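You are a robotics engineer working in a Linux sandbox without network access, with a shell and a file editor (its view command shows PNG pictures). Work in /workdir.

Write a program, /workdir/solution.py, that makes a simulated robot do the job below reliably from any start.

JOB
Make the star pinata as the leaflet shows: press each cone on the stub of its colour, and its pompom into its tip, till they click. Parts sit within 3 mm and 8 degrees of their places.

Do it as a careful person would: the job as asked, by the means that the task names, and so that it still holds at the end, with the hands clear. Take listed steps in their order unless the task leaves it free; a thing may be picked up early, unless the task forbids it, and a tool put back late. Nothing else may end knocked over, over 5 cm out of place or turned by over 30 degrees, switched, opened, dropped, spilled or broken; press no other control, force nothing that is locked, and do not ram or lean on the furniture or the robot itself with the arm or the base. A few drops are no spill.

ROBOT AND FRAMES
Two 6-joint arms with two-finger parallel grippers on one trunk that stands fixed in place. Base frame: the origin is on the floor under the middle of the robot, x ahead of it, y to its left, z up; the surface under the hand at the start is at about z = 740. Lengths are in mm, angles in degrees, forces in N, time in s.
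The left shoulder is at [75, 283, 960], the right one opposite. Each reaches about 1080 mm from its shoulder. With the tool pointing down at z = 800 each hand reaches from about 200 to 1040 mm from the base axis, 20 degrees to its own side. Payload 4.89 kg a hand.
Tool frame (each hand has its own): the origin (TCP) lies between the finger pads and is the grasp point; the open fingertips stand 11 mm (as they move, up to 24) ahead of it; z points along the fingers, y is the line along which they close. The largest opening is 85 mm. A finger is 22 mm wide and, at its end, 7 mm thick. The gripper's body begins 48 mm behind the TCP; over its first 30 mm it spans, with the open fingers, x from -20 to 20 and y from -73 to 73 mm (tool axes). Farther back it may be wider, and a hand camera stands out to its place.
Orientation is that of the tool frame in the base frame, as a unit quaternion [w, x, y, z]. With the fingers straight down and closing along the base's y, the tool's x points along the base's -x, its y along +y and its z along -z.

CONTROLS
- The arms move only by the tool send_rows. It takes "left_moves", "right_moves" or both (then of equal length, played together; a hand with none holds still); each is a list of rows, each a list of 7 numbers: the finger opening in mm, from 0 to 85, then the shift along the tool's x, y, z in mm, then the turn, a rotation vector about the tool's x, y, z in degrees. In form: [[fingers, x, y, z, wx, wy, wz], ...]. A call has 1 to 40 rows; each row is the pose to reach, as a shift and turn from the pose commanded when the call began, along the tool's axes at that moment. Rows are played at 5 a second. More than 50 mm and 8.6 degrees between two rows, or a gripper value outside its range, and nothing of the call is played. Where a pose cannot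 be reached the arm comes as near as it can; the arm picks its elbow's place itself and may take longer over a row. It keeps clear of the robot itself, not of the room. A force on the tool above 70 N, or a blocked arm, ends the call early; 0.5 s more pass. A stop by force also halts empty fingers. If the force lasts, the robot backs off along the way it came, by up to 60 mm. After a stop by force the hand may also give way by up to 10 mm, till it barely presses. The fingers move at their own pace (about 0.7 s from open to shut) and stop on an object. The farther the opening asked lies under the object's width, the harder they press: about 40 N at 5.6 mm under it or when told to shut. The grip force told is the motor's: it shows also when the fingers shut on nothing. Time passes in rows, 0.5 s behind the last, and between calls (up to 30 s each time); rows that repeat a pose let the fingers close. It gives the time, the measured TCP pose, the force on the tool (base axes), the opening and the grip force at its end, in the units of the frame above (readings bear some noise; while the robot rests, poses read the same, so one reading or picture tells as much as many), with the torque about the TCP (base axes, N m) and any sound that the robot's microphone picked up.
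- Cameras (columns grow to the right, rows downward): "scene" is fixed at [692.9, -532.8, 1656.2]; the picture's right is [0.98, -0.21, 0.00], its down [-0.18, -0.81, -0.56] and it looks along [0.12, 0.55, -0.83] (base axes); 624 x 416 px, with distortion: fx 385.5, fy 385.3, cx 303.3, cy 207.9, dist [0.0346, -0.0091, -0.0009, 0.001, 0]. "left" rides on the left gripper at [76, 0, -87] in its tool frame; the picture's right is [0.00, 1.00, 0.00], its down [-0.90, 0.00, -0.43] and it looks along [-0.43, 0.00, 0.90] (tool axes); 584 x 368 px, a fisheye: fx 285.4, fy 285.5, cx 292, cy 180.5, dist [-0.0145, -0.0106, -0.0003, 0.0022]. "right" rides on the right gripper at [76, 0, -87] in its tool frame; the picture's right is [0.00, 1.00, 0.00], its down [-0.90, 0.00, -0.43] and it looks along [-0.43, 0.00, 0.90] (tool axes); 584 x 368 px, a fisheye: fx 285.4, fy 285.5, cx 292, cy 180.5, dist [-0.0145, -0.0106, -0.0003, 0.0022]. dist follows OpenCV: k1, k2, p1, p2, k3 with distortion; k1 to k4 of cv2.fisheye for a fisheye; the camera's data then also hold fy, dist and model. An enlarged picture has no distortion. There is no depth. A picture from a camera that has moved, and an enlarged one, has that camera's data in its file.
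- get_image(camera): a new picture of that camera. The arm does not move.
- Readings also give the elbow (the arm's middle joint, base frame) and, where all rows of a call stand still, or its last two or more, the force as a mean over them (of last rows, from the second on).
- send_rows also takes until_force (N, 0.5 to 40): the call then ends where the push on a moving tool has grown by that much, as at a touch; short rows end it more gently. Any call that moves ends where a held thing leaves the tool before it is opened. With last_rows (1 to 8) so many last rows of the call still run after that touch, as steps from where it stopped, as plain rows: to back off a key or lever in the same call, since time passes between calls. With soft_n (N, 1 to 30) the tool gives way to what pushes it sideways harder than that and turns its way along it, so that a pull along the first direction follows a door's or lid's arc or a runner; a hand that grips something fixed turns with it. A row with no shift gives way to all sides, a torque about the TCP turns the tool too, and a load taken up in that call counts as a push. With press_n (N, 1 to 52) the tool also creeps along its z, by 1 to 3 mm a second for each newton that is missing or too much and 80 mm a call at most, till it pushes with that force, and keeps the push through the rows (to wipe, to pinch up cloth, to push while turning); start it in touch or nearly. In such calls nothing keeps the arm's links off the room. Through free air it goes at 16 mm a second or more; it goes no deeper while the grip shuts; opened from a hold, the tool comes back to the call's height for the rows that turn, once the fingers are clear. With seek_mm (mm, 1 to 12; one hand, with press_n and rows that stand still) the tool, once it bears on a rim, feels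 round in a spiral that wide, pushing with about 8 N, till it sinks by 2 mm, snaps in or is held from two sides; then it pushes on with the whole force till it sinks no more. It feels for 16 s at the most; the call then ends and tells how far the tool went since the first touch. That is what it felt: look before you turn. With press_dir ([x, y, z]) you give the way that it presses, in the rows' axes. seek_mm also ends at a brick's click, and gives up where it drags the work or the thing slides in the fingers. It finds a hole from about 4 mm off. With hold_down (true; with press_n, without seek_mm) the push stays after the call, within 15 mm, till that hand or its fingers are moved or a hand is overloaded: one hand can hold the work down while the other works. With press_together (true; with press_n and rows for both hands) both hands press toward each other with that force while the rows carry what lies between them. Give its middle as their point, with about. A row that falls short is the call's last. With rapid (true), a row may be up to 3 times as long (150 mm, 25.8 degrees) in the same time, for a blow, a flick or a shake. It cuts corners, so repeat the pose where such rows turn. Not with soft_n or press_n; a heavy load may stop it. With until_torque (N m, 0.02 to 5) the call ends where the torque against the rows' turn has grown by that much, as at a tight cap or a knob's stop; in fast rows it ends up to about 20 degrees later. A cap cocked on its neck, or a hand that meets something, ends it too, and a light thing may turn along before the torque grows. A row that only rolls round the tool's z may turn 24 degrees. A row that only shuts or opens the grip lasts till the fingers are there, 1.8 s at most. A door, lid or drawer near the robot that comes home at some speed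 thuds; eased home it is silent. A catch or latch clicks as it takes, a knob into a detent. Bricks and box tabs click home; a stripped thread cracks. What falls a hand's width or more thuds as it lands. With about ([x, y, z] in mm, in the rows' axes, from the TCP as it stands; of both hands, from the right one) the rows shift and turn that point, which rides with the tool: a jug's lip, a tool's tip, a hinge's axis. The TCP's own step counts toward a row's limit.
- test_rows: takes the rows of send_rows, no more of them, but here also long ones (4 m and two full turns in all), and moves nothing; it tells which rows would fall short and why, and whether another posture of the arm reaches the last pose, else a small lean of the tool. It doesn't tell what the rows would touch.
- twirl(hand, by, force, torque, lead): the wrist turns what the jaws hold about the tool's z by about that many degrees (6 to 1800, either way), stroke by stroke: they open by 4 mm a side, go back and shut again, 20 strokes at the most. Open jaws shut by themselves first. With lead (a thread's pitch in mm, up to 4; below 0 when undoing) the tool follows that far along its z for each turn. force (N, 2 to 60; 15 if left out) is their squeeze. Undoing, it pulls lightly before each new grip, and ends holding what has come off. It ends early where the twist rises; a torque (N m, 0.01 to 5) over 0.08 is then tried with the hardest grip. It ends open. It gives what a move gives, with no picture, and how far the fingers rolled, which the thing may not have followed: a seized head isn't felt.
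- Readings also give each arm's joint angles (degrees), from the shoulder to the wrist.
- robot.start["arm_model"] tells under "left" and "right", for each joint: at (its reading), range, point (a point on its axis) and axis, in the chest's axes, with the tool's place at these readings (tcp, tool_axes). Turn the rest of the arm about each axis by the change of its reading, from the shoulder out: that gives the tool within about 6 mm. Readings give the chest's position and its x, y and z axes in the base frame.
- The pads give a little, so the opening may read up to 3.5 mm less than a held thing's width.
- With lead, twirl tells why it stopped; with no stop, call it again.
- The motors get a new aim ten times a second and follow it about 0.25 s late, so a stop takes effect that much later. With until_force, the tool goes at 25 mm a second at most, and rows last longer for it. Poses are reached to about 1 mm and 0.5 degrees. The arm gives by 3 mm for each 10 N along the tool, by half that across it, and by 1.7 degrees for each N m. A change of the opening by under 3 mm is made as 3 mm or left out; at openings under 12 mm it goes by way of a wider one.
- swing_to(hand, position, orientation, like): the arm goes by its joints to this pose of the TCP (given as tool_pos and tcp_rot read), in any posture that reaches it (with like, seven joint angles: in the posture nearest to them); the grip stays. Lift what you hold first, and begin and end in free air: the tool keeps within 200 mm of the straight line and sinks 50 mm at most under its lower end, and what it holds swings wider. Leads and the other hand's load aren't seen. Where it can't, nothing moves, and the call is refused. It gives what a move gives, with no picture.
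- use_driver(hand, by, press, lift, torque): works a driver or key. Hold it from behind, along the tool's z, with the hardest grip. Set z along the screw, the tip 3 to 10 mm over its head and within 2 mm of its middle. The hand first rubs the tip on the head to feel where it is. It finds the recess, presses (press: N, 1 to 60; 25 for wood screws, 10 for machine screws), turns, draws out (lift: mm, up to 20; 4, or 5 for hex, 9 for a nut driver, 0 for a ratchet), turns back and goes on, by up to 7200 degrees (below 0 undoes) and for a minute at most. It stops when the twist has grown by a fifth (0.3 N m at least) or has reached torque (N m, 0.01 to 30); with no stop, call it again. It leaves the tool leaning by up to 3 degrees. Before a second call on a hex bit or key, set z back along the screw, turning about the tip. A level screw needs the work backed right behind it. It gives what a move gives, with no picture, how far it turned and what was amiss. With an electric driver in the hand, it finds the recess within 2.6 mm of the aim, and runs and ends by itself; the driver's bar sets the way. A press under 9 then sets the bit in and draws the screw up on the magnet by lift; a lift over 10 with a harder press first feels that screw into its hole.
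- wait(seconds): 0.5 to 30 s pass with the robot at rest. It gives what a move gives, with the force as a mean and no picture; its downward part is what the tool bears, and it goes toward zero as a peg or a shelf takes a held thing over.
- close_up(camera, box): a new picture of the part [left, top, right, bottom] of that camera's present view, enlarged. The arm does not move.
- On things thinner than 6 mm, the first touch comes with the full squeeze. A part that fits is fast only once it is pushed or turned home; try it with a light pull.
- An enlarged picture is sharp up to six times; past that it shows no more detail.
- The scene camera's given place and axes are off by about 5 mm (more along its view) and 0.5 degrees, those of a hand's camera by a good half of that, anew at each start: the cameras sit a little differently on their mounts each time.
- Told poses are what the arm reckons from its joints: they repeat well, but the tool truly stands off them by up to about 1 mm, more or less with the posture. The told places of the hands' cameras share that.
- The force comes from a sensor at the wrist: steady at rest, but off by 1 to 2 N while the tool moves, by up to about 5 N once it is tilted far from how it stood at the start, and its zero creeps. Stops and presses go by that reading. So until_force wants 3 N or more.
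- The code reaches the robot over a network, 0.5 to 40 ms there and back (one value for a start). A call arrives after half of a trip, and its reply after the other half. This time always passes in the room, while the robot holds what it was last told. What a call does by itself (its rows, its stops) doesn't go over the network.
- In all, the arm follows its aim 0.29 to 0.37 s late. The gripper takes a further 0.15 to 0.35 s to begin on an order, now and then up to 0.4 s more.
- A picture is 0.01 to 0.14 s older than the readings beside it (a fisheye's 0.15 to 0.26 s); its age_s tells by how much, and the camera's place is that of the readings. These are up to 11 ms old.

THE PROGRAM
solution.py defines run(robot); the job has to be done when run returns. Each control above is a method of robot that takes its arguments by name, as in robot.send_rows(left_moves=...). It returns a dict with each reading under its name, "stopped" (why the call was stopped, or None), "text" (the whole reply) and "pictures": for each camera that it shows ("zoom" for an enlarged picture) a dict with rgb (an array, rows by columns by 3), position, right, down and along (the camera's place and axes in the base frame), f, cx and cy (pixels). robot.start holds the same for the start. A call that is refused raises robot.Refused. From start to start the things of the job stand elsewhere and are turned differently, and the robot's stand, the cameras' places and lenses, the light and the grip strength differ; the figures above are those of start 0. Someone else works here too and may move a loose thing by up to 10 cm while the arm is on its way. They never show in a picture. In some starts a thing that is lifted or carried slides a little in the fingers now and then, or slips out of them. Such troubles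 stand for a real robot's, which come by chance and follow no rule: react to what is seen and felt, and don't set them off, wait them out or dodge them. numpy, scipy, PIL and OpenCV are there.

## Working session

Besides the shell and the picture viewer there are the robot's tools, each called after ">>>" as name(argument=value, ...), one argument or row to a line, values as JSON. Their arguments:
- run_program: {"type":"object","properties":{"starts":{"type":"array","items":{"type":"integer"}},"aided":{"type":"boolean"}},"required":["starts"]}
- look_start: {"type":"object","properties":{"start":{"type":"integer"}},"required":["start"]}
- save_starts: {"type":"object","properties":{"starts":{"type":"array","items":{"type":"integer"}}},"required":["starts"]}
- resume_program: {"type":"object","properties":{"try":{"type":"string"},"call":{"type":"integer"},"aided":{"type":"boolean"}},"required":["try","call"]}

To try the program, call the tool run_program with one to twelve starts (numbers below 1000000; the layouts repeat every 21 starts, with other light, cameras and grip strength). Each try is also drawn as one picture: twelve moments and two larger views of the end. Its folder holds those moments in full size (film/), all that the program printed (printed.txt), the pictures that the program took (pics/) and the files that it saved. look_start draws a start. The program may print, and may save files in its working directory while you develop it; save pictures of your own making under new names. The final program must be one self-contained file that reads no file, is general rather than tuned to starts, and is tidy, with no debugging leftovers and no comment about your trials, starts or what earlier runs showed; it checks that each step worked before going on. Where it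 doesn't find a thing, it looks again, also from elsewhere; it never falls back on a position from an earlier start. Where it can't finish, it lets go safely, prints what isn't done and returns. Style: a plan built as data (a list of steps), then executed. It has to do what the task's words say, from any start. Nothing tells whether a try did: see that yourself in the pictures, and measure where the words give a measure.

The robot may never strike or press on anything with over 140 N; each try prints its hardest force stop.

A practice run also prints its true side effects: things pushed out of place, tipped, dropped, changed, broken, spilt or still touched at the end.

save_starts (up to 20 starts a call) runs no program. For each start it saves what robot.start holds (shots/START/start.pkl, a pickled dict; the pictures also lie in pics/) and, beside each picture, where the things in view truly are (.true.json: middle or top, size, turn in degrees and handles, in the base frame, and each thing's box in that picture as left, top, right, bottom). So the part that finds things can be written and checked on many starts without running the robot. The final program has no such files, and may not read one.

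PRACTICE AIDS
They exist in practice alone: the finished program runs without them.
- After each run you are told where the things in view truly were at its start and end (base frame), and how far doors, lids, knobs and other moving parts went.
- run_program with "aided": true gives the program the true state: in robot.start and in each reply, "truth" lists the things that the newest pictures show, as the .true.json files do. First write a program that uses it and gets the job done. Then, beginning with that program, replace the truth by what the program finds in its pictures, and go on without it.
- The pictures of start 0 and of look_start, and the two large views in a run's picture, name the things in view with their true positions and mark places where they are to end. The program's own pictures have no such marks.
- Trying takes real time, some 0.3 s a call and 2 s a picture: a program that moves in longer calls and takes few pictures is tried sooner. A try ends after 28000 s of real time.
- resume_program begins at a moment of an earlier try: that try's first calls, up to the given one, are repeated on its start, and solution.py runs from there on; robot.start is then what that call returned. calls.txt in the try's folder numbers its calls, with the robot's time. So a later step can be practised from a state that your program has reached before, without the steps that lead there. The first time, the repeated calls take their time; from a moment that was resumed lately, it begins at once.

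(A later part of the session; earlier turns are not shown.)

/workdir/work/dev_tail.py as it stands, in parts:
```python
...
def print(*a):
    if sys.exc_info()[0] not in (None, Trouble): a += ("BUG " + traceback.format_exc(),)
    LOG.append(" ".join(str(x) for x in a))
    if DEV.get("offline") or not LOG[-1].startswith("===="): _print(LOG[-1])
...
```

```bash
cd /workdir && cat src/50_plan.py | sed -n 1,330p
```

```text
# ------------------------------------------------------------------ planning

class World:
    """What is known of the things on the table. A part is named (kind, colour)."""

    def __init__(self):
        self.pot, self.fitted, self.loose = None, [], {}
        self.boards, self.leaflet, self.table = {}, None, None
        self.failed = []  # tool poses of grasps that were blocked or came up empty

    def seat(self, part):
        """The pose of a part that is home."""
        return self.pot.times(stub_pose(part[1], SEAT[part[0]]))

    def joint(self, part):
        """Where a part first meets what takes it."""
        seat = self.seat(part)
        return seat.p + seat.z * (OVERLAP["cone"] if part[0] == "cone" else -BALL_FLAT)

    def ground(self, point):
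        """The level of what lies under a point."""
        return max([TABLE] + [pose.p[2] for kind, pose in self.boards.items()
                              if np.abs(pose.inverse().apply(point)[:2]).max() < BOARDS[kind][0] / 2])

    def ledges(self, point):
        """The tops of the boards that are high enough to hide a pompom at this point."""
        corners = np.array(list(itertools.product((-1, 1), (-1, 1), [0])))
        return [pose.apply(corners * (BOARDS[kind][0] / 2 + 2)) for kind, pose in self.boards.items()
                if pose.p[2] > self.ground(point) + BALL]

    def inland(self, point):
        """How far a point lies inside the table's edge."""
        return cv2.pointPolygonTest(self.table, (float(point[0]), float(point[1])), True)

    def solids(self, skip=(), hands=(), floor=TABLE):
        solids = Solids(floor)
        if self.pot and "pot" not in skip:
            solids.add_pot(self.pot, [part for part in self.fitted if part not in skip])
        for part, pose in self.loose.items():
            if part not in skip:
                solids.add_part(part[0], pose)
        for kind, pose in self.boards.items():
            side, thickness = BOARDS[kind]
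            solids.boxes.append((pose.backed(thickness / 2), np.array([side, side, thickness]) / 2))
        if self.leaflet:
            solids.boxes.append(self.leaflet)
        for hand in hands:
            solids.balls += hand.bulk(hand.pose)
        return solids

    def covers(self):
        """Convex bodies that stand in the way of a look for loose parts."""
        bodies = [piece.points * 1.06 for piece in pot_pieces(self.fitted)]
        bodies += [sphere(100) * (POT_RADIUS + 5), revolve([(-POT_HEIGHT, POT_RADIUS + 2), (-50.0, 25.0)])]
        bodies = [self.pot.apply(points) for points in bodies]
        if self.leaflet:
            pose, half = self.leaflet
            bodies.append(pose.apply(list(itertools.product(*zip(-half, half)))))
        return bodies


def within_reach(arm, pose):
    """The pose, drawn towards the arm's base as far as it takes to reach it."""
    inward = unit((arm.base - pose.p) * [1, 1, 0])
    return next((pose.shifted(inward * by) for by in range(0, 301, 20) if arm.reaches(pose.shifted(inward * by))), None)


def rest_pose(hand):
    return Pose(np.array([500.0, 400.0 * hand.arm.side, 1100.0]), frame(-UP, heading(180)))


def room_at(hand, solids, poses, gap, least=0.0, slack=0.0):
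    """The least clearance of hand and arm at the poses, or the first one under least; -inf out of reach."""
    room = math.inf
    for pose in poses:
        room = min(room, solids.clearance(hand.balls(pose, gap)) if hand.arm.reaches(pose, slack) else -math.inf)
        if room < least:
            break
    return room


def find_route(hand, goal, opening, solids, margin):
    """Poses to pass on a clear way to the goal, the goal included; None if there is none."""
    start, gaps = hand.pose, {round(hand.gap), round(opening)}

    def room(pose, gap):
        return solids.clearance(hand.balls(pose, gap, hand.load)) if hand.arm.reaches(pose, 4.0) else -math.inf

    ends, known = {gap: [(pose.p, room(pose, gap)) for pose in (start, goal)] for gap in gaps}, {}

    def needed(pose, gap):
        """Near its ends a way may be as tight as they are."""
        return min(margin, *(max(min(tight - 1.5, 0.6 * tight), -30) + 0.12 * norm(pose.p - p) for p, tight in ends[gap]))

    def clear(a, b):
        if (id(a), id(b)) not in known:
            at, count = hand.arm.path(a, b, 20.0, 8.0)
            poses = map(at, np.linspace(0, 1, count + 1)[1:])
            known[id(a), id(b)] = all(room(pose, gap) > needed(pose, gap) for pose in poses for gap in gaps)
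        return known[id(a), id(b)]

    def raised(pose, height):
        return pose if pose.p[2] > height - 20 else within_reach(hand.arm, Pose(np.r_[pose.p[:2], height], pose.R))

    def rows(route):
        return sum(5 + hand.arm.path(a, b, 42.0, 7.5)[1] for a, b in zip([start] + route, route))

    def way_out(pose):
        ways = [-pose.z, UP] + [heading(azimuth, 25) for azimuth in range(0, 360, 45)]
        return pose.shifted(70 * max(ways, key=lambda way: sum(min(room(pose.shifted(by * way), gap), by) / by
                                                               for by in (10, 30, 70) for gap in gaps)))

    if clear(start, goal):
        return [goal]
    routes, rest = [], rest_pose(hand)
    leave, arrive = way_out(start), way_out(goal)
    for height in (900, 960, 1020, 1080, 1140):
        up, down = raised(start, height), raised(goal, height)
        routes += [[up], [down], [up, down], [leave, down], [up, arrive], [up, rest, down],
                   [leave, raised(leave, height), down], [leave, raised(leave, height), raised(arrive, height), arrive],
                   hand.way_back + [down], hand.way_back + [raised(arrive, height), arrive]]
    routes = [[pose for pose, before in zip(route, [start] + route) if pose is not before and pose is not goal] + [goal]
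              for route in routes + [[leave], [arrive], [leave, arrive], hand.way_back + [arrive]] if all(route)]
    if hand.load:  # what is carried stays over the table
        routes = [route for route in routes if min(pose.p[0] for pose in route) > min(start.p[0], goal.p[0]) - 50]
    return next((route for route in sorted(routes, key=rows) if all(map(clear, [start] + route, route))), None)


def viewpoints(hand, target, wishes, solids, rolls=(0, 45, -45, 90, -90, 135, -135)):
    """Tool poses, best first, for a look at the target; wishes are (cost, direction, distance)."""
    now, toward = hand.pose, unit((hand.arm.base - target) * [1, 1, 0]) - 0.5 * UP
    options = []
    for cost, direction, distance in wishes:
        hindrance = max(0.0, 16 - solids.distance(target + np.outer(np.arange(40, distance, 10), direction)).min()) / 8
        for roll in rolls:
            pose = hand.aim(target, direction, distance, spin(direction * roll) @ toward)
            if hand.arm.reaches(pose):
                effort = abs(hand.arm.roll(pose) - hand.arm.roll(now)) + angle(pose.z, now.z) + norm(pose.p - now.p) / 6
                options.append((cost + hindrance + effort / 250, pose))
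    ranked = (pose for _, pose in sorted(options, key=lambda option: option[0]))
    return (pose for pose in ranked if room_at(hand, solids, [pose], hand.gap) > 20)


def load_pose(tool, pose):
    """A part's pose in the tool frame, with its free roll set so that its x faces the hand."""
    held = tool.inverse().times(pose)
    return Pose(held.p, frame(held.z, -UP - [0.01, 0, 0]))


def pinched_width(kind, load):
    """The width at which the pads meet a part that has this pose in the tool frame."""
    if kind == "pompom":
        return 2 * BALL
    pad = np.array(list(itertools.product(np.linspace(-11, 11, 23), [load.p[1]], fingertip(40) - np.arange(38))))
    x, y, s = load.inverse().apply(pad).T
    return 2 * math.sqrt(max(0.0, (np.interp(s, *zip(*CONE), left=0.0, right=0.0) ** 2 - x * x - y * y).max()))


def usual_sight(part, hand):
    """The direction from which the other hand best sees this one set a part on."""
    azimuth, rise = (225, 25) if part[1] == TOP else (SERVING + 90, 38)
    return heading(hand.arm.side * azimuth, rise)


def lack_of_depth(first, second):
    """The cost of two lines of sight that are too alike to tell a place in depth."""
    return max(0, abs(angle(first, second) - 90) - 35) / 25


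def setting_pose(world, part, load, hand, width, least, near=None):
    """(cost, tool pose with the load at its seat) that leaves the least room and lets both cameras see; or None.

    With near, an earlier choice, small corrections stay small.
    """
    kind, seat, joint = part[0], world.seat(part), world.joint(part)
    if pinched_width(kind, load) > 2 * cone_radius(15 + 1.5 * least):
        return None  # fingers on a cone's collar slide under the push; on its taper they wedge
    solids, usual = world.solids(), usual_sight(part, hand)
    sight = joint + seat.z * (80 if kind == "cone" else 20) + np.outer(np.arange(8, 140, 4.0), usual)
    options, best = [], None
    turns = np.arange(-180, 180, 10) + (azimuth_of(seat.R.T @ near.times(load).R[:, 0]) if near else 0)
    for turn in turns:
        tool = Pose(seat.p, seat.R @ spin([0, 0, turn])).times(load.inverse())
        if tool.z[2] < -0.05 and hand.arm.reaches(tool, 3.0 - least):
            joints, own = hand.arm.joints(tool), tool.times(hand.mount).p - joint
            cost = angle(tool.z, -UP) / 120 + abs(joints[5]) / 400 + abs(joints[4] - 90) / 150 + hand.arm.strain(tool) / 2
            cost += lack_of_depth(own, usual) + (kind == "pompom") * max(0, 55 - angle(own, seat.z)) / 25
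            options.append((cost + (norm(spin_of(near.R.T @ tool.R)) / 25 if near else 0), tool))
    for cost, tool in sorted(options, key=lambda option: option[0]):
        if best and cost > best[0]:
            break
        outside = tool.shifted(seat.z * (OVERLAP[kind] + STANDOFF))
        backs = (25,) if near and norm(spin_of(near.R.T @ tool.R)) < 15 else (25, 50)
        room = room_at(hand, solids, [tool, outside, *map(tool.backed, backs)], width + RELEASE, least, 5.0)
        if room > least and solids.clearance(placed(hand_balls(width), tool)) > least - 0.5:
            skin = outside.apply(hand_balls(width)[::3, :3])
            cost += max(0, 6 - room) / 10 + max(0, 8 - np.linalg.norm(skin[:, None] - sight, axis=2).min()) / 6
            best = (cost, tool) if not best or cost < best[0] else best
    return best


Grasp = namedtuple("Grasp", "cost tool opening width direct")


def grasp_options(kind, pose):
    """Ways to pinch a part across its axis: (cost, tool pose, opening, width at the pads, the way's name)."""
    axis, down = pose.z, frame(pose.z, -UP)[:, 0]
    upright = angle(axis, UP) < 25
    rolls = range(-180, 180, 15) if upright else (0, 10, -10, 20, -20, 32, -32, 45, -45)
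    # A spot is (place on the axis, its way ahead of the tool's origin, its way off the pads' middle, cost).
    if kind == "cone":
        leans, easiest = ((28, 36, 45, 60), 36) if upright else ((50, 60, 68, 76, 85, 95, 105, 120), 76)
        spots = ((38, 12, 0, 0.0), (38, 17, 0, 0.3), (52, 17, 0, 0.7), (52, 20, 0, 1.2), (14, 14, 0, 0.2))
        twists, margins = (180,) if upright else (0, 180), ((7.0, 0.0), (4.0, 0.5))
    else:
        leans, easiest = ((0, 14, 28), 28) if upright else ((40, 53, 66, 80, 95, 110), 66)
        spots = ((0, 15.5, 0, 0.0), (0, 18.5, 0, 0.3), (0, 20, 0, 0.8), (0, 19, 4.5, 1.4), (0, 19, -4.5, 1.4), (0, 22, 0, 2.8))
        twists = (180, 0) if upright else (180, 168, -168, 155, -155, 135, -135, 110, -110, 90, -90, 60, -60, 25, -25, 0)
        margins = ((5.0, 0.0), (3.0, 0.5))
    for lean, roll in itertools.product(leans, rolls):
        side, c, s = spin(axis * roll) @ down, math.cos(math.radians(lean)), math.sin(math.radians(lean))
        plain = frame(side * s - axis * c, axis * s + side * c)
        tilt = angle(plain[:, 2], -UP)
        for twist in twists if tilt < 60 else ():
            axes = plain @ spin([0, 0, twist])
            cost = abs(lean - easiest) / 60 + tilt / 100 + min(abs(wrap(twist - twists[0])) / 50, 0.6)
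            cost += 0 if upright else abs(roll) / 50
            if kind == "cone":  # seen along its axis, a cone mirrors the table and loses its colour
                cost += max(0, 38 - angle(axes @ EYE, axis)) / 25
            for (place, ahead, off, spot_cost), (margin, tight_cost) in itertools.product(spots, margins):
                width = 2 * (cone_radius(place - 11) if kind == "cone" else BALL)
                tool = Pose(pose.p + axis * place - axes @ [off, 0, ahead], axes)
                yield cost + spot_cost + tight_cost, tool, width + 2 * margin, width, (lean, twist, place, ahead, off)


def choose_grasp(world, part, pose, hand, to_set=False, steady=False):
    """The best clear grasp; if the part is to be set on, a grasp is direct that allows it."""
    solids, itself = world.solids(skip=[part], hands=[hand.rig.other(hand)]), Solids(-math.inf)
    itself.add_part(part[0], pose)
    now, turns, settings, options, best = hand.pose, {}, {}, [], None
    for cost, tool, *rest in grasp_options(part[0], pose):
        if id(tool.R) not in turns:
            turns[id(tool.R)] = angle(tool.z, now.z) + abs(hand.arm.roll(tool) - hand.arm.roll(now))
        cost += sum(1.5 for other in world.failed if norm(other.p - tool.p) < 12 and abs(other.R[:, 1] @ tool.R[:, 1]) > 0.9)
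        options.append((cost + turns[id(tool.R)] / (60 if steady else 900), tool, *rest))
    for cost, tool, opening, width, way in sorted(options, key=lambda option: option[0]):
        if best and cost > best.cost:
            break
        fingers = placed(hand_balls(opening), tool)
        if solids.clearance(fingers[fingers[:, 3] == 0]) < 1.5 or itself.clearance(fingers) < 1.5:
            continue
        poses = [tool.backed(by) for by in (0, 12, 30, APPROACH)]
        room = min(room_at(hand, solids, poses, opening), room_at(hand, solids, [tool, tool.shifted(LIFT * UP)], width - 2),
                   itself.clearance(placed(hand_balls(width), tool)) + 4)
        if room < 1.5:
            continue
        cost += 0.3 * max(0, 4 - room) + 0.1 * max(0, 7 - room_at(hand, solids, poses[:1], opening))
        cost += 0 if steady else hand.arm.strain(tool) / 2
        if to_set and way not in settings and (not best or cost < best.cost):
            settings[way] = setting_pose(world, part, load_pose(tool, pose), hand, width - 2, 3.0)
        cost += 0 if not to_set else settings[way][0] if settings.get(way) else 3.0
        if not best or cost < best.cost:
            best = Grasp(cost, tool, opening, width, bool(settings.get(way)))
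    return best


def lifting_path(world, hand):
    """Tool poses that lift the hand's load; one that lies under or in its neighbour is first drawn out."""
    solids, tool = world.solids(floor=-math.inf), hand.pose

    def snags(way):
        shifts = [way * share for share in (0.3, 0.6, 1)] + [way + UP * by for by in (8, 16, 24)]
        return sum(max(0, -1 - solids.clearance(hand.balls(tool.shifted(shift), hand.gap, hand.load))) for shift in shifts)

    way = min([8 * UP] + [30 * heading(azimuth, 8) for azimuth in range(0, 360, 20)], key=lambda way: snags(way) + norm(way) / 4)
    return tool.shifted(way), tool.shifted(way + UP * (LIFT - way[2]))


def landing_poses(world, hand, worker):
    """Tool poses, best first, that lay the held part on a free spot in the worker's easy reach."""
    (kind, _), load = hand.load
    around, solids = world.solids(floor=-math.inf), world.solids(hands=[hand.rig.other(hand)])
    spots = np.array(list(itertools.product(np.arange(640, 960, 20.0), np.arange(-600, 601, 20.0), [TABLE + 15])))
    free = around.distance(spots) - (60 if kind == "cone" else 28)
    far = np.linalg.norm((spots - worker.arm.base)[:, :2], axis=1)
    off = worker.arm.side * (spots[:, 1] - world.pot.p[1])
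    inland = np.array([world.inland(spot) for spot in spots])
    costs = (np.maximum(0, 40 - free) / 20 + np.maximum(0, far - 780) / 50 + np.maximum(0, 230 - off) / 40
             + np.maximum(0, 120 - inland) / 30 + np.linalg.norm(spots - hand.pose.p, axis=1) / 500)
    rests = [(-11.0, 46.0), (90.0, 0.0)] if kind == "cone" else [(24.0, 0.0), (0.0, 0.0), (-20.0, 0.0), (60.0, 0.0)]
    turns, options = list(itertools.product(range(-180, 180, 30), range(-90, 91, 15))), []

    def lowered(pose, balls, gap):
        return pose.shifted(UP * (TABLE + gap - (pose.apply(balls[:, :3])[:, 2] - balls[:, 3]).min()))

    for index in [i for i in np.argsort(costs) if free[i] > 12 and inland[i] > 70][:6]:
        home = azimuth_of(worker.arm.base - spots[index]) + (0 if kind == "cone" else 180)
        for (order, (rise, middle)), (azimuth, roll) in itertools.product(enumerate(rests), turns):
            axis = heading(home + azimuth, rise)
            pose = Pose(spots[index] - axis * middle, frame(axis, UP + 1e-2 * heading(home + azimuth + 180)) @ spin([0, 0, roll]))
            tool = lowered(pose, part_balls(kind), 1.0).times(load.inverse())
            if angle(tool.z, -UP) < 55:
                options.append((costs[index] + 0.6 * order + angle(tool.z, -UP) / 60 + max(0, abs(azimuth) - 60) / 90, tool))
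        for azimuth in range(0, 360, 45):  # if nothing else will do, the fingers point straight down
            tool = Pose(spots[index], frame(-UP, heading(azimuth)))
            options.append((costs[index] + 9, lowered(tool, np.vstack([hand_balls(0), placed(part_balls(kind), load)]), 2.5)))
    ranked = (tool for _, tool in sorted(options, key=lambda option: option[0]))
    return (tool for tool in ranked
            if room_at(hand, solids, [tool, tool.backed(APPROACH), tool.shifted(LIFT * UP)], hand.gap + RELEASE) > 1.5)


def choose_station(world, kind, hands):
    """Where the pot serves best: in both hands' reach and away from the parts of this kind."""
    pot = world.pot.p
    others, leaflet = world.solids(skip=["pot"], floor=-math.inf), Solids(-math.inf)
    leaflet.boxes = [world.leaflet] if world.leaflet else []
    waiting = [pose.p + pose.z * 40 * (kind == "cone") for part, pose in world.loose.items() if part[0] == kind]

    def room(points):
        return np.minimum(others.distance(points - UP * (POT_HEIGHT - 5)) - POT_RADIUS, others.distance(points) - 90)

    spots = np.array(list(itertools.product(np.arange(660, 860, 10.0), np.arange(-200, 201, 10.0), [pot[2]])))
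    apart = np.linalg.norm((spots[:, None] - np.reshape(waiting, (-1, 3)))[..., :2], axis=2).min(1, initial=math.inf)
    costs = (np.maximum(0, 250 - apart) + 1.2 * np.abs(spots[:, 0] - 750) + 0.15 * np.linalg.norm(spots - pot, axis=1)
             + 2 * np.maximum(0, 35 - room(spots)) + 3 * np.maximum(0, 220 - leaflet.distance(spots + 60 * UP)))
    for spot in spots[np.argsort(costs)]:
        above = Pose(np.r_[spot[:2], pot[2] + 215], frame(-UP, heading(180)))
        way = room(np.linspace(pot, spot, 12))
```

```bash
cd /workdir && cat src/50_plan.py | sed -n 330,700p; ls runs/035_start49/film; sed -n 128,140p runs/035_start49/calls.txt
```

```text
        way = room(np.linspace(pot, spot, 12))
        if (way[-1] > 10 and way.min() > min(6, way[0] - 1) and world.inland(spot) > POT_RADIUS + 25
                and all(hand.arm.reaches(above) for hand in hands)):
            return spot
    return None


def pot_grip(world, azimuth=180.0, lean=0.0):
    """(tool pose, width, way down) for a hold on the top stub or its cone; camera and lean are towards the azimuth."""
    if ("cone", TOP) in world.fitted:
        height, width, way = SEAT["cone"] + 27, 2 * cone_radius(27), 70.0
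    else:
        height, width, way = FLANGE[1][0] + 1.5 + lean / 5, 2 * PLUG[0][1], 40.0
    tips = Pose(world.pot.p + UP * height, frame(-UP, heading(azimuth)) @ spin([0, -lean, 0]))
    return tips.backed(fingertip(width)), width, way


def pot_path(pot, place, turn, tool):
    """Tool poses that slide the held pot to a place and turn it by so many degrees."""
    count = max(2, math.ceil(max(norm(place - pot.p) / 18, abs(turn) / 7.5)))
    grip = pot.inverse().times(tool)
    return [slid(pot, np.r_[(place - pot.p)[:2], turn] * t).times(grip) for t in eased(count)]


def follows(arm, poses):
    """Whether the arm reaches all poses without its last joint passing its stop."""
    return all(map(arm.reaches, poses)) and np.abs(np.diff([arm.roll(pose) for pose in poses])).max(initial=0) < 60


def pot_hold(world, arm, place, turn, now=None):
    """The most upright hold, as (azimuth, lean), for sliding and turning the pot so; or None. Now is the present one."""
    azimuths = [azimuth_of(now.R[:, 0])] if now else []
    azimuths += [180 - turn / 2 + aside for aside in (0, 30, -30, 60, -60, 90, -90)]
    for lean, azimuth in itertools.product((0, 12, 24), azimuths):
        tool, _, way = pot_grip(world, azimuth, lean)
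        path = [tool] + pot_path(world.pot, place, turn, tool)
        if follows(arm, [path[0].shifted(way * UP), *path, path[-1].shifted(way * UP)]):
            return azimuth, lean
    return None


def backing_pose(world, part, helper, worker):
    """The tool pose at which the shut fingers touch the end of the spike opposite the part's; or None."""
    colour = RING[(RING.index(part[1]) + 3) % 6]
    length = max([PLUG[-1][0]] + [SEAT[kind] + OUTER_END[kind] for kind in SEAT if (kind, colour) in world.fitted])
    end, solids = world.pot.times(stub_pose(colour, length + fingertip(0))), world.solids(hands=[worker])
    poses = [helper.arm.rolled(end.p, -end.z, roll) for roll in range(-150, 151, 15)]
    poses.sort(key=lambda pose: abs(helper.arm.roll(pose) - helper.arm.roll(helper.pose)))
    return next((pose for pose in poses if helper.arm.reaches(pose.backed(-GIVE * max(PUSHES)))
                 and room_at(helper, solids, [pose.backed(by) for by in (12, CLEAR)], 0) > 9), None)


def watching_wishes(world, hand, used):
    """From where the other hand best sees this one's load at its joint: from the side, and not as it did before."""
    part = hand.load[0]
    axis, own, usual = world.seat(part).z, hand.pose.times(hand.mount).p - world.joint(part), usual_sight(part, hand)
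    ways = [heading(azimuth_of(usual) + aside, rise) for aside in range(0, 360, 15) for rise in (14, 26, 38, 50, 62)]
    return [(angle(way, usual) / 60 + lack_of_depth(own, way) + 2 * sum(angle(way, other) < 20 for other in used)
             + 10 * max(0, hand.arm.side * way[1]) + (distance - 260) / 200, way, distance)  # each arm keeps to its side
            for way in ways if abs(way @ axis) < 0.5 for distance in (260, 310)]


def finding_wishes(kind, pose, arm):
    """From where a loose part is best seen: from well above, and a cone from its side."""
    home, nearest = azimuth_of(arm.base - pose.p), 250 if kind == "cone" else 200
    ways = [(abs(aside) / 150 + abs(rise - 58) / 60, heading(home + aside, rise))
            for aside in range(-90, 91, 30) for rise in (58, 75)]
    return [(cost + farther / 150 + (kind == "cone") * abs(way @ pose.z), way, nearest + farther)
            for cost, way in ways for farther in (0, 70, 150)]
00_0s.png
01_31s.png
02_64s.png
03_103s.png
04_135s.png
05_174s.png
06_220s.png
07_280s.png
08_393s.png
09_575s.png
10_754s.png
11_897s.png
128 280.2 s send_rows
129 282.1 s send_rows
130 282.2 s close_up
131 284.1 s send_rows
132 286.7 s send_rows
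133 288.3 s send_rows
134 290.3 s send_rows
135 292.4 s send_rows
136 293.4 s send_rows
137 298.3 s send_rows
138 299.9 s send_rows
139 303.1 s send_rows
140 303.1 s close_up
```

```bash
cd /workdir && ls runs/035_start49/pics | head -30; ls runs/035_start49/pics | wc -l; cat work/tile.py | head -30; cat work/dev_tail.py
```

```text
000_left.json
000_left.png
000_right.json
000_right.png
000_scene.json
000_scene.png
004_zoom.json
004_zoom.png
006_zoom.json
006_zoom.png
009_zoom.json
009_zoom.png
011_zoom.json
011_zoom.png
014_zoom.json
014_zoom.png
016_zoom.json
016_zoom.png
019_zoom.json
019_zoom.png
021_zoom.json
021_zoom.png
025_zoom.json
025_zoom.png
028_zoom.json
028_zoom.png
030_zoom.json
030_zoom.png
033_zoom.json
033_zoom.png
254
import sys,cv2,numpy as np
# tile.py out cols height files...
out,cols,h=sys.argv[1],int(sys.argv[2]),int(sys.argv[3])
ims=[cv2.imread(f) for f in sys.argv[4:]]
ims=[cv2.resize(i,(int(i.shape[1]*h/i.shape[0]),h),interpolation=cv2.INTER_CUBIC if h>i.shape[0] else cv2.INTER_AREA) for i in ims]
for i,f in zip(ims,sys.argv[4:]): cv2.putText(i,f.split('/')[-1][:-4],(4,14),0,0.45,(0,255,255),1)
w=max(i.shape[1] for i in ims)
ims=[cv2.copyMakeBorder(i,0,0,0,w-i.shape[1],0) for i in ims]
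while len(ims)%cols: ims.append(np.zeros_like(ims[0]))
cv2.imwrite(out,np.vstack([np.hstack(ims[i:i+cols]) for i in range(0,len(ims),cols)]))


# ================================================================== development wrapper (not part of the program)
import base64, sys, pickle, time, traceback, zlib
np.set_printoptions(precision=1, suppress=True, linewidth=200)
DEV = dict(n=0, depth=0, replies=[], notes=[], truth={}, maker=None)
RESUME = None
STEPS = None


def plain(x):
    if isinstance(x, Pose): return ("__pose", x.p, x.R)
    if isinstance(x, dict): return {k: plain(v) for k, v in x.items()}
    if isinstance(x, (list, tuple)): return type(x)(plain(v) for v in x) if type(x) in (list, tuple) else [plain(v) for v in x]
    return x


def unplain(x):
    if isinstance(x, tuple) and len(x) == 3 and isinstance(x[0], str) and x[0] == "__pose": return Pose(x[1], x[2])
    if isinstance(x, dict): return {k: unplain(v) for k, v in x.items()}
    if type(x) in (list, tuple): return type(x)(unplain(v) for v in x)
    return x


def snapshot(m):
    return plain(dict(world=dict(vars(m.world)), holder=m.holder and m.holder.side, clicks=m.rig.clicks,
                      maker={k: v for k, v in vars(m).items() if k not in ("rig", "world", "hands", "overview", "holder")},
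                      state={k: v for k, v in m.rig.state.items() if k not in ("pictures", "truth", "text")},
                      hands={h.side: dict({k: v for k, v in vars(h).items() if k not in ("rig", "arm", "lens")},
                                          lens=dict(h.lens, rgb=h.lens["rgb"].shape)) for h in m.hands}))


def restore(robot, snap):
    snap = unplain(snap)
    for side, h in snap["hands"].items():
        h["lens"]["rgb"] = np.zeros(h["lens"]["rgb"], np.uint8)

    class Proxy:
        start = dict(snap["state"], pictures={s: h["lens"] for s, h in snap["hands"].items()})
        def __getattr__(self, name): return getattr(robot, name)
    m = Maker(Proxy())
    vars(m.world).update(snap["world"]); vars(m).update(snap["maker"]); m.rig.clicks = snap["clicks"]
    for side, h in snap["hands"].items(): vars(m.rig.hands[side]).update(h)
    m.holder = snap["holder"] and m.rig.hands[snap["holder"]]
    return m


_print, LOG = print, []
def print(*a):
    if sys.exc_info()[0] not in (None, Trouble): a += ("BUG " + traceback.format_exc(),)
    LOG.append(" ".join(str(x) for x in a))
    if DEV.get("offline") or not LOG[-1].startswith("===="): _print(LOG[-1])
def log(*a):
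    LOG.append("  " * DEV["depth"] + " ".join(str(x) for x in a))
    if DEV.get("offline"): _print(LOG[-1])


def brief(x):
    if isinstance(x, Grasp): return f"Grasp(cost {x.cost:.1f} {brief(x.tool)} open {x.opening:.0f} direct {x.direct})"
    if isinstance(x, Pose): return f"<{x.p} z az {azimuth_of(x.z):.1f} tilt {angle(x.z, UP):.1f} x az {azimuth_of(x.R[:, 0]):.1f}>"
    if isinstance(x, Hand): return x.side
    if isinstance(x, View): return f"view{getattr(x, 'n', '')}"
    if isinstance(x, (list, tuple)): return "(" + ", ".join(brief(v) for v in x[:4]) + (", ..." if len(x) > 4 else "") + ")"
    if isinstance(x, (float, np.floating)): return f"{x:.2f}"
    return str(x)


_call = Rig.call
def call(self, name, **a):
    r = _call(self, name, **a)
    DEV["n"] += 1
    DEV["replies"].append((DEV["n"], name, a, {k: ({c: {q: w for q, w in p.items() if q != "rgb"} for c, p in v.items()} if k == "pictures" else v) for k, v in r.items()}))
    for t in r.get("truth", []): DEV["truth"][t["name"]] = (DEV["n"], t)
    if name == "send_rows":
      for side in [q for q in ("left", "right") if q + "_moves" in a]:
        rows = a[side + "_moves"]
        opts = {k: v for k, v in a.items() if not k.endswith("_moves") and k != "press_dir"}
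        notes = [l for l in r["text"].splitlines() if not l.startswith(("clock", "left_", "right_", "chest", "left joints", "right joints"))]
        log(f"#{DEV['n']} t{r['clock']:.0f} {side[0].upper()} {len(rows)} rows {opts or ''} -> {np.array(r[side + '_tool_pos'])} F{np.array(r[side + '_force'])} gap {r[side + '_finger_gap']}/{r[side + '_gripper_force']:.0f} of {rows[-1][0]:.1f}", *[n[:150] for n in notes])
    else:
        log(f"#{DEV['n']} {name} {a.get('camera', '')}")
    return r
Rig.call = call

_init = View.__init__
def init(self, *a):
    _init(self, *a); self.n = DEV["n"]
View.__init__ = init


def truth_of(name):
    n, t = DEV["truth"].get(name, (None, None))
    return "" if t is None else f"[truth #{n} {np.array(t['centre'])} tilt {t['tilt']} yaw {t['yaw']}]"


def traced(f, after=None, quiet=False):
    def g(*a, **k):
        if not quiet: log(f.__name__, *[brief(x) for x in a if not isinstance(x, Maker)]); DEV["depth"] += 1
        t = time.process_time()
        try: r = f(*a, **k)
        finally: DEV["depth"] -= not quiet
        if after: log("=", f.__name__, after(r, *a), f"({time.process_time() - t:.1f}s)")
        return r
    g.__name__ = f.__name__
    return g


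def pot_line(r, m, *a):
    return f"{m.world.pot.p} yaw {wrap(azimuth_of(m.world.pot.R[:, 0]) - 120):.1f} " + truth_of("papered pinata pot")


def part_line(part, pose):
    return f"{part[1]} {part[0]} mid {pose.p + pose.z * (45.9 if part[0] == 'cone' else -7)} az {azimuth_of(pose.z):.0f} tilt {angle(pose.z, UP):.0f} " + truth_of(f"{part[1]} {part[0]}")


for _n in ("survey", "station", "present", "fetch", "take", "put_down", "free", "set_on", "press", "check", "watch", "hold", "recover", "inspect"):
    setattr(Maker, _n, traced(getattr(Maker, _n)))
Maker.calibrate = traced(Maker.calibrate, lambda r, m: " ".join(str(h.mount_error * [1, 1, 1, 10, 10, 10]) for h in m.hands))
Maker.notice = traced(Maker.notice, lambda r, m: "no pot" if not r else pot_line(r, m) + "".join("\n        " + part_line(*i) for i in m.world.loose.items())
                      + "".join(f"\n        {k} board {brief(b)} " + truth_of(k + " board") for k, b in m.world.boards.items())
                      + f"\n        leaflet {m.world.leaflet and brief(m.world.leaflet[0])}", True)
Maker.locate_pot = traced(Maker.locate_pot, pot_line, True)
Maker.locate = traced(Maker.locate, lambda r, m, part, views: f"{len(r)}/{len(views)} views " + part_line(part, m.world.loose[part])
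                      + " like " + brief([likeness([v], rough_pieces(*part), m.world.loose[part]) for v in views]), True)
_measure = Maker.measure
def measure(m, hand):
    part, pose = hand.load[0], hand.pose.times(hand.load[1]); t = time.process_time()
    DEV["notes"].append(("measure", DEV["n"] + 1, plain(dict(load=hand.load, pot=m.world.pot, fitted=list(m.world.fitted)))))
    ok = _measure(m, hand); r = hand.pose.times(hand.load[1])
    log("= measure", "unseen" if not ok else f"seat {m.world.seat(part).inverse().apply(r.p)} lean {angle(r.z, m.world.seat(part).z):.1f}"
        + (f" peg {m.world.seat(part).inverse().apply(r.p - PEG_END * r.z)}" if part[0] == "pompom" else "")
        + f" moved {r.p - pose.p} {angle(r.z, pose.z):.1f} | " + part_line(part, r) + " | pot " + pot_line(r, m), f"({time.process_time() - t:.1f}s)")
    return ok
Maker.measure = measure
Maker.way_left = traced(Maker.way_left, lambda r, m, hand: f"{r:.1f} pot " + pot_line(r, m), True)
_call2 = Rig.call
def call2(self, name, **a):
    m = DEV["maker"]
    if m and name == "send_rows":
        DEV["notes"].append(("world", DEV["n"] + 1, plain(dict(pot=m.world.pot, fitted=list(m.world.fitted), loose=dict(m.world.loose),
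                             loads={h.side: h.load for h in m.hands}))))
    return _call2(self, name, **a)
Rig.call = call2
pot_likeness = traced(pot_likeness, lambda r, *a: brief(r), True)
choose_grasp = traced(choose_grasp, lambda r, w, part, pose, *a: brief(r) + ("" if r is None else " load " + brief(load_pose(r.tool, pose))), True)
_route = find_route
def find_route(*a):
    t = time.process_time(); r = _route(*a); t = time.process_time() - t
    if r is None or t > 1: log("= find_route", r and len(r), f"({t:.1f}s)")
    return r

_carry_out = carry_out
def carry_out(maker, step):
    index = PLAN.index(step)
    print(f"==== step {index} {step} after call {DEV['n']} wall {time.strftime('%H:%M:%S')}")
    if not DEV.get("offline"):
        pickle.dump(dict(snapshot(maker), n=DEV["n"], index=index), open(f"state_{index:02d}.pkl", "wb"))
    return _carry_out(maker, step)


_run = run
def run(robot):
    global Maker
    first = 0
    if RESUME:
        snap = pickle.loads(zlib.decompress(base64.b64decode(RESUME)))
        maker, first, DEV["n"] = restore(robot, snap), snap["index"], snap["n"]
    else:
        maker = Maker(robot)
        for t in robot.start.get("truth", []): DEV["truth"][t["name"]] = (0, t)
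    DEV["maker"] = maker
    try:
        if "experiment" in globals():
            maker.rig.state.update({k: v for k, v in robot.start.items() if k != "pictures"})
            return experiment(maker)
        steps = PLAN[first:] if STEPS is None else [PLAN[i] for i in STEPS]
        left = list(itertools.dropwhile(lambda step: carry_out(maker, step), steps))
        if not DEV.get("offline"):
            index = PLAN.index(steps[-1]) + 1
            pickle.dump(dict(snapshot(maker), n=DEV["n"], index=index), open(f"state_{index:02d}.pkl", "wb"))
        if STEPS is None: maker.clear_hands()
        print("LEFT", left)
    except Exception:
        print(traceback.format_exc())
    finally:
        if not DEV.get("offline"): open("log.txt", "w").write("\n".join(LOG) + "\n"); pickle.dump(DEV["replies"], open("replies.pkl", "wb")); pickle.dump(DEV["notes"], open("notes.pkl", "wb"))


_fit_joint = fit_joint
def fit_joint(views, part, pose, pot, fitted):
    r = _fit_joint(views, part, pose, pot, fitted)
    if len(views) == 1: log("= fit_joint", brief(misfit(r[0], r[1].times(stub_pose(part[1], SEAT[part[0]])))), "pot moved", r[1].p - pot.p)
    log("  like", brief([likeness([v], part_pieces(*part), r[0]) for v in views]), "taker",
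        brief([likeness([v], [Piece(stub_pose(part[1], SEAT["cone"]).apply(TAKER[part[0]]), part[1])], r[1]) for v in views]))
    return r
```

```bash
cd /workdir && cp solution.py work/final_035.py && cat work/slips.py && cat build.sh && for r in 033 034; do python work/slips.py $r 2>&1 | cut -c1-260; done | head -90
```

```text
import re,sys,glob
for f in sorted(glob.glob(f'runs/{sys.argv[1]}_start*/log.txt'),key=lambda f:int(re.search(r'start(\d+)',f)[1])):
    L=open(f).read().split('\n'); print('---',f)
    for i,l in enumerate(L):
        m=re.match(r'\s*take \((\w+), (\w+)\)',l)
        if m:
            load=re.search(r'load <(\[.*?\]).*tilt (\S+) x',next(x for x in L[i::-1] if 'choose_grasp' in x))
            out=''
            for x in L[i+1:i+30]:
                g=re.search(r'gap (\S+ of \S+)',x)
                if g and re.search(r'#\d+ t\d+ [LR] 5 rows',x) and not out: out=g[1]
                if 'left the tool' in x: out+='  DROP '+re.search(r'#\d+.*?\]',x)[0]+re.search(r'row \d+',x)[0]; break
                if '= measure' in x:
                    q=re.search(r'moved (\[.*?\] \S+)',x); out+='  '+(q[1] if q else 'unseen'); break
                if re.match(r'fit ',x): out+='  '+x; break
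                if re.match(r'\s*take',x): out+='  (regrasp)'; break
            big=re.search(r'DROP|unseen|fit |regrasp',out) or float(out.split()[-1])>6 or max(abs(float(v)) for v in re.search(r'\[(.*?)\]',out)[1].split())>3.5
            if big or len(sys.argv)>2: print(i,m[1],m[2],load[1],load[2],'|',out)
#!/bin/bash
# build.sh            -> final solution.py
# build.sh dev [state.pkl|-] [steps python list] [attempts] -> with logging / resume
cd /workdir; cat src/*.py > solution.py
if [ "$1" = dev ]; then
  cat work/dev_tail.py >> solution.py
  if [ -n "$2" ] && [ "$2" != - ]; then python -c "
import sys,base64,zlib,pickle
b=open('$2','rb').read(); print('RESUME = %r'%base64.b64encode(zlib.compress(b))); print('resume at call',pickle.loads(b)['n'],file=sys.stderr)" >> solution.py; fi
  [ -n "$3" ] && [ "$3" != - ] && echo "STEPS = $3" >> solution.py
  [ -n "$4" ] && echo "ATTEMPTS = $4" >> solution.py
fi
python -m pyflakes solution.py 2>/dev/null; python -c "compile(open('/workdir/solution.py').read(),'s','exec')"; wc -l solution.py
--- runs/033_start21/log.txt
558 pompom orange [ 4.5  0.  19. ] 114.0 |   [3.  4.3 0.6] 13.9
692 pompom red [-0.   0.  18.5] 166.0 |   [-0.4 -0.5 -0. ] 10.1
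767 pompom purple [ 0.   0.  18.5] 127.0 |   (regrasp)
785 pompom purple [ 0.   0.  18.5] 127.0 |   [0.9 0.3 0.2] 12.0
851 pompom pink [-0.   0.  18.5] 127.0 | 26.4/32 of 17.0  [ 2.2  0.9 -0.5] 6.9
928 pompom green [ 0.   0.  18.5] 114.0 |   (regrasp)
947 pompom green [-0.  -0.  18.5] 114.0 |   [ 1.2 -0.9 -1.6] 10.0
999 pompom yellow [ 0.   0.  18.5] 166.0 |   [-3.8 -1.2  4.7] 11.8
1075 pompom yellow [ 0.  -0.  18.5] 127.0 |   [-1.1  0.6  1.2] 7.0
--- runs/033_start23/log.txt
588 pompom orange [-4.5  0.  19. ] 114.0 |   (regrasp)
806 pompom purple [-0.  0. 20.] 114.0 |   (regrasp)
--- runs/033_start26/log.txt
504 cone yellow [-13.9   0.   15.2] 95.0 |   DROP #266 t528 L 25 rows  -> [734.6 230.5 872.5]row 11
545 cone yellow [-36.9  -0.   21.2] 104.0 |   DROP #284 t568 L 38 rows  -> [718.1 120.3 976.6]row 6
586 cone yellow [-36.9   0.   26.2] 104.0 |   DROP #302 t610 L 36 rows  -> [692.5 124.6 962.4]row 11
627 cone yellow [37.9  0.  15.3] 95.0 |   DROP #320 t651 L 25 rows  -> [685.9 -32.8 985.3]row 21
--- runs/033_start28/log.txt
624 pompom orange [ 0.   0.  18.5] 114.0 |   [ 0.2 -2.2 -0.9] 9.1
1020 pompom yellow [ 0.   0.  18.5] 114.0 |   (regrasp)
--- runs/033_start29/log.txt
520 cone yellow [-36.9   0.   26.2] 104.0 |   [ 1.2  0.3 -3.7] 0.5
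659 pompom blue [-0.   0.  18.5] 114.0 | 37.6/0 of 37.0  (regrasp)
677 pompom blue [-0.   0.  18.5] 114.0 |   [-0.4  1.  -1.3] 15.9
743 pompom red [ 0.   0.  18.5] 166.0 |   [-0.8  0.8  1.2] 12.4
808 pompom purple [ 0. -0. 20.] 114.0 |   (regrasp)
--- runs/033_start30/log.txt
364 cone purple [37.9  0.  15.3] 95.0 |   [-2.7 -1.   8.5] 25.7
484 cone pink [-36.9   0.   21.2] 104.0 |   [ 1.7 -1.2  2.5] 6.1
614 pompom orange [ 0.   0.  18.5] 114.0 |   [ 0.3 -1.2 -0.1] 7.4
680 pompom blue [ 0.   0.  18.5] 166.0 |   [-0.3 -0.8  1. ] 21.2
815 pompom purple [ 4.5  0.  19. ] 114.0 |   [-0.  -1.5 -1.2] 6.1
946 pompom green [ 0.  0. 20.] 114.0 |   (regrasp)
964 pompom green [ 0.   0.  18.5] 114.0 |   [ 0.  -0.8  0.4] 12.6
--- runs/033_start31/log.txt
648 pompom blue [ 4.5  0.  19. ] 114.0 |   [0.6 0.1 0.6] 44.5
833 pompom purple [ 0.  -0.  18.5] 127.0 |   fit pompom purple: the fingers did not get round the purple pompom
867 pompom purple [-4.5  0.  19. ] 127.0 |   (regrasp)
886 pompom purple [-0.  -0.  18.5] 114.0 |   [-0.9  0.8 -0.3] 9.5
960 pompom pink [ 4.5  0.  19. ] 114.0 |   (regrasp)
978 pompom pink [ 0.   0.  18.5] 114.0 |   [ 0.6 -0.5 -0.3] 10.1
1044 pompom green [ 0.   0.  15.5] 114.0 |   [-0.2 -2.1 -0.2] 6.8
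--- runs/033_start32/log.txt
567 pompom orange [-0.   0.  18.5] 114.0 |   [-0.  -1.1 -1. ] 6.4
699 pompom red [-0.   0.  15.5] 114.0 |   [ 0.2 -0.1 -1. ] 7.8
898 pompom green [ 0.   0.  18.5] 114.0 |   [-0.3  1.  -1.7] 10.1
951 pompom yellow [ 0.   0.  15.5] 114.0 |   (regrasp)
--- runs/033_start33/log.txt
563 pompom orange [-4.5  0.  19. ] 114.0 |   (regrasp)
713 pompom red [-0.   0.  18.5] 114.0 |   [-1.3 -1.1 -1.7] 7.8
845 pompom pink [ 0.  -0.  18.5] 127.0 |   (regrasp)
981 pompom yellow [ 0.   0.  18.5] 114.0 |   [-0.1 -0.6 -0.1] 13.3
--- runs/033_start35/log.txt
114 cone orange [-37.9   0.   15.3] 95.0 |   [ 0.9 -1.   4.1] 4.8
184 cone blue [-36.9   0.   21.2] 104.0 |   [ 2.1 -4.6  0.7] 1.8
440 cone pink [-36.9  -0.   26.2] 104.0 |   [ 2.1 -4.1  4.7] 6.8
630 pompom blue [ 0.  -0.  18.5] 114.0 |   (regrasp)
648 pompom blue [ 0.   0.  18.5] 114.0 |   [-0.4  0.7 -0.6] 7.1
779 pompom purple [ 4.5  0.  19. ] 127.0 |   (regrasp)
797 pompom purple [ 0.  -0.  18.5] 114.0 |   [-0.   0.2 -0.6] 16.1
934 pompom green [ 0.   0.  18.5] 166.0 |   [-1.2 -0.3 -0. ] 24.0
--- runs/033_start38/log.txt
--- runs/033_start40/log.txt
--- runs/034_start22/log.txt
116 cone orange [-37.9   0.    8.7] 85.0 |   DROP #51 t112 L 15 rows  -> [741.2 165.4 869.7]row 9
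538 cone yellow [-36.9  -0.   26.2] 104.0 |   [-1.   1.5 -4.3] 1.3
746 pompom red [ 0.  -0.  18.5] 114.0 |   [ 0.4  0.3 -0.8] 9.6
813 pompom purple [-0.   0.  18.5] 114.0 |   (regrasp)
1019 pompom yellow [ 0.   0.  18.5] 166.0 |   [1.7 1.1 1.1] 20.0
--- runs/034_start24/log.txt
778 pompom purple [ 0.   0.  18.5] 114.0 |   [-0.2 -0.6 -1.1] 10.3
910 pompom green [ 0.   0.  18.5] 114.0 |   (regrasp)
928 pompom green [ 0.   0.  18.5] 114.0 |   [ 0.6  0.5 -1.4] 9.8
--- runs/034_start25/log.txt
216 cone blue [-36.9   0.   26.2] 104.0 |   DROP #99 t197 L 13 rows  -> [737.7 108.4 900.1]row 11
394 cone red [-37.9   0.    8.7] 85.0 |   [ 0. -5. -2.] 0.1
466 cone purple [-36.9   0.   26.2] 104.0 |   [-0.1 -1.9  3.1] 6.9
654 pompom orange [ 0.  -0.  18.5] 166.0 |   [-0.6  0.2 -0.5] 16.3
791 pompom red [-4.5  0.  19. ] 127.0 |   [-0.2  0.9  0.1] 9.6
859 pompom purple [-0.  0. 20.] 114.0 |   (regrasp)
877 pompom purple [-0.   0.  18.5] 114.0 |   [ 1.5  3.5 -0.3] 25.3
1061 pompom yellow [ 0.   0.  18.5] 166.0 |   [ 1.3 -0.4  1.7] 19.6
--- runs/034_start27/log.txt
246 cone green [-37.9   0.   20.3] 95.0 |   [ 0.8 -4.1 -0.5] 1.0
371 cone purple [-36.9   0.   26.2] 104.0 |   DROP #193 t386 L 24 rows  -> [847.7 185.7 833.3]row 5
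530 cone yellow [-36.7   0.    2.2] 75.0 |   (regrasp)
751 pompom red [-0.   0.  18.5] 114.0 |   (regrasp)
769 pompom red [ 0.  -0.  18.5] 114.0 |   [ 0.1 -0.7 -1. ] 8.2
835 pompom purple [ 0.  0. 20.] 114.0 |   (regrasp)
```

```bash
cd /workdir && python work/tile.py /tmp/t.png 4 330 runs/035_start49/pics/127_zoom.png runs/035_start49/pics/130_zoom.png runs/035_start49/pics/131_zoom.png runs/035_start49/pics/142_zoom.png; ls runs/035_start49/pics | grep png | sed -n 40,60p | tr '\n' ' '
```

```text
146_zoom.png 151_zoom.png 156_zoom.png 160_zoom.png 171_zoom.png 173_zoom.png 175_zoom.png 177_zoom.png 180_zoom.png 182_zoom.png 185_zoom.png 187_zoom.png 191_zoom.png 193_zoom.png 195_zoom.png 197_zoom.png 200_zoom.png 202_zoom.png 204_zoom.png 206_zoom.png 208_zoom.png 
```

```bash
cd /workdir && cat > work/drops.py <<'EOF'
import re,sys,glob
import numpy as np
for f in sorted(glob.glob('runs/03[0-9]_start*/log.txt')):
    L=open(f).read().split('\n')
    for i,l in enumerate(L):
        if 'left the tool' in l or 'slipped out' in l and not any('left the tool' in x for x in L[i-4:i]):
            t=next((x for x in L[i::-1] if re.match(r'\s*take \(',x)),None)
            if not t: continue
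            m=re.match(r'\s*take \((\w+), (\w+)\)',t)
            j=max(k for k in range(i) if L[k]==t)
            src=next(x for x in L[j::-1] if '= locate ' in x and f'{m[2]} {m[1]}' in x)
            after=next((x for x in L[i:i+80] if re.match(rf'\s*{m[2]} {m[1]} mid',x)),'??')
            print(f.split('/')[1],m[1],m[2],'from',re.search(r'mid (\[.*?\])',src)[1],'\n    ',l.strip()[:200],'\n    ->',after.strip()[:150])
EOF
python work/drops.py
```

```text
031_start10 pompom pink from [ 693.5 -379.2  749.8] 
     #575 t1120 R 10 rows  -> [ 680.8 -413.9  858.1] F[-0.3 -0.2 -0.2] gap 17.2/0 of 17.0 stopped in row 5 (right hand): the held thing left the tool; the commanded pose is now the measured one 
    -> pink pompom mid [ 687.2 -430.6  749.6] az -105 tilt 0 [truth #586 [ 690. -437.  749.] tilt 66 yaw 67.0]
031_start12 cone pink from [800.3 492.6 797.8] 
     #279 t559 L 2 rows  -> [793.4 492.6 800.1] F[-1.1 -2.   2.2] gap 38.4/13 of 36.9 stopped in row 2 (left hand): the held thing left the tool; the commanded pose is now the measured one 
    -> ??
031_start12 pompom orange from [ 693.7 -156.4  749.8] 
     #369 t745 R 14 rows  -> [ 721.6 -333.8  813.6] F[0.1 0.2 0.4] gap 14.8/0 of 17.0 stopped in row 10 (right hand): the held thing left the tool; the commanded pose is now the measured one 
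    -> orange pompom mid [ 711.  -345.   749.4] az 163 tilt 0 [truth #379 [ 712. -352.  749.] tilt 66 yaw 110.0]
031_start4 cone red from [924.9 501.1 759. ] 
     #153 t301 L 22 rows  -> [855.4 538.8 801.1] F[ 0.3 -0.4 -0.9] gap 35.5/0 of 35.3 stopped in row 21 (left hand): the held thing left the tool; the commanded pose is now the measured one 
    -> red cone mid [863.5 533.2 756.6] az -150 tilt 103 [truth #163 [864. 532. 756.] tilt 100 yaw 92.0]
031_start7 cone green from [681.  448.4 763.4] 
     #173 t361 L 18 rows  -> [715.6 256.9 896.6] F[ 0.2 -0.4  0.4] gap 35.1/0 of 35.4 heard: thud stopped in row 6 (left hand): the held thing left the tool; the commanded pose is now the measured one 
    -> green cone mid [711.2 278.9 754.5] az -160 tilt 101 [truth #183 [712. 279. 756.] tilt 101 yaw -70.0]
033_start26 cone yellow from [731.  129.2 761.6] 
     #266 t528 L 25 rows  -> [734.6 230.5 872.5] F[-0.2 -1.3  0.5] gap 40.3/0 of 40.4 stopped in row 11 (left hand): the held thing left the tool; the commanded pose is now the measured one 
    -> yellow cone mid [717.4 124.8 759.6] az 95 tilt 92 [truth #275 [717. 125. 761.] tilt 92 yaw 5.0]
033_start26 cone yellow from [717.6 125.5 760.7] 
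     #284 t568 L 38 rows  -> [718.1 120.3 976.6] F[-0.5  0.   0.5] gap 35.3/0 of 35.7 heard: thud stopped in row 6 (left hand): the held thing left the tool; the commanded pose is now the measured one 
    -> yellow cone mid [691.7  74.3 754.8] az 75 tilt 102 [truth #293 [692.  75. 756.] tilt 100 yaw 137.0]
033_start26 cone yellow from [692.3  74.9 756. ] 
     #302 t610 L 36 rows  -> [692.5 124.6 962.4] F[-0.1 -0.4  0.9] gap 35.7/0 of 35.4 heard: thud stopped in row 11 (left hand): the held thing left the tool; the commanded pose is now the measured one 
    -> yellow cone mid [616.6 197.8 755.3] az 9 tilt 100 [truth #311 [616. 197. 756.] tilt 100 yaw 90.0]
033_start26 cone yellow from [616.1 198.  756.1] 
     #320 t651 L 25 rows  -> [685.9 -32.8 985.3] F[1.2 2.6 1.4] gap 34.9/0 of 35.5 stopped in row 21 (left hand): the held thing left the tool; the commanded pose is now the measured one 
    -> yellow cone mid [646.9  67.7 755.4] az 126 tilt 101 [truth #329 [647.  67. 756.] tilt 101 yaw 36.0]
034_start22 cone orange from [770.2 262.7 764.6] 
     #51 t112 L 15 rows  -> [741.2 165.4 869.7] F[-0.1  0.6  1. ] gap 35.2/0 of 35.3 stopped in row 9 (left hand): the held thing left the tool; the commanded pose is now the measured one 
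    -> orange cone mid [738.4 186.4 755.4] az 63 tilt 101 [truth #61 [738. 185. 756.] tilt 101 yaw 153.0]
034_start25 cone blue from [771.4 365.4 764.8] 
     #99 t197 L 13 rows  -> [737.7 108.4 900.1] F[0.4 0.3 0.5] gap 34.0/0 of 35.5 heard: thud stopped in row 11 (left hand): the held thing left the tool; the commanded pose is now the measured one 
    -> blue cone mid [734.3 150.6 755.5] az 107 tilt 102 [truth #109 [734. 151. 756.] tilt 101 yaw -163.0]
034_start27 cone purple from [868.4 213.6 765.1] 
     #193 t386 L 24 rows  -> [847.7 185.7 833.3] F[ 0.3  1.3 -0.1] gap 35.6/0 of 35.8 stopped in row 5 (left hand): the held thing left the tool; the commanded pose is now the measured one 
    -> purple cone mid [858.1 207.3 763.8] az -107 tilt 102 [truth #203 [858. 208. 765.] tilt 101 yaw -17.0]
034_start39 cone purple from [808.7 487.7 764.9] 
     #206 t419 L 23 rows  -> [800.2 448.1 829.8] F[ 0.   0.2 -1.7] gap 35.7/0 of 35.7 stopped in row 5 (left hand): the held thing left the tool; the commanded pose is now the measured one 
    -> purple cone mid [798.5 442.9 762.3] az 11 tilt 100 [truth #217 [797. 443. 765.] tilt 100 yaw -50.0]
034_start44 cone purple from [856.8 360.4 764.1] 
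     #233 t481 L 19 rows  -> [846.7 348.2 899. ] F[0.3 0.7 0.9] gap 35.3/0 of 35.4 heard: thud stopped in row 4 (left hand): the held thing left the tool; the commanded pose is now the measured one 
    -> purple cone mid [834.9 357.8 763.3] az 19 tilt 101 [truth #243 [834. 357. 765.] tilt 101 yaw 109.0]
034_start47 cone purple from [871.6 290.4 765.3] 
     #202 t407 L 6 rows  -> [871.8 290.3 821.7] F[ 1.  -1.5 -0.8] gap 35.3/0 of 35.5 stopped in row 6 (left hand): the held thing left the tool; the commanded pose is now the measured one 
    -> purple cone mid [894.2 302.6 764.2] az 168 tilt 97 [truth #212 [895. 303. 765.] tilt 100 yaw -135.0]
034_start47 pompom purple from [ 799.2 -492.   748.6] 
     #459 t924 R 6 rows  -> [ 803.7 -490.3  810.5] F[ 0.1  0.6 -0.1] gap 14.4/0 of 17.0 stopped in row 6 (right hand): the held thing left the tool; the commanded pose is now the measured one 
    -> purple pompom mid [ 831.7 -472.2  745.8] az 179 tilt 0 [truth #469 [ 829. -478.  749.] tilt 66 yaw 164.0]
```

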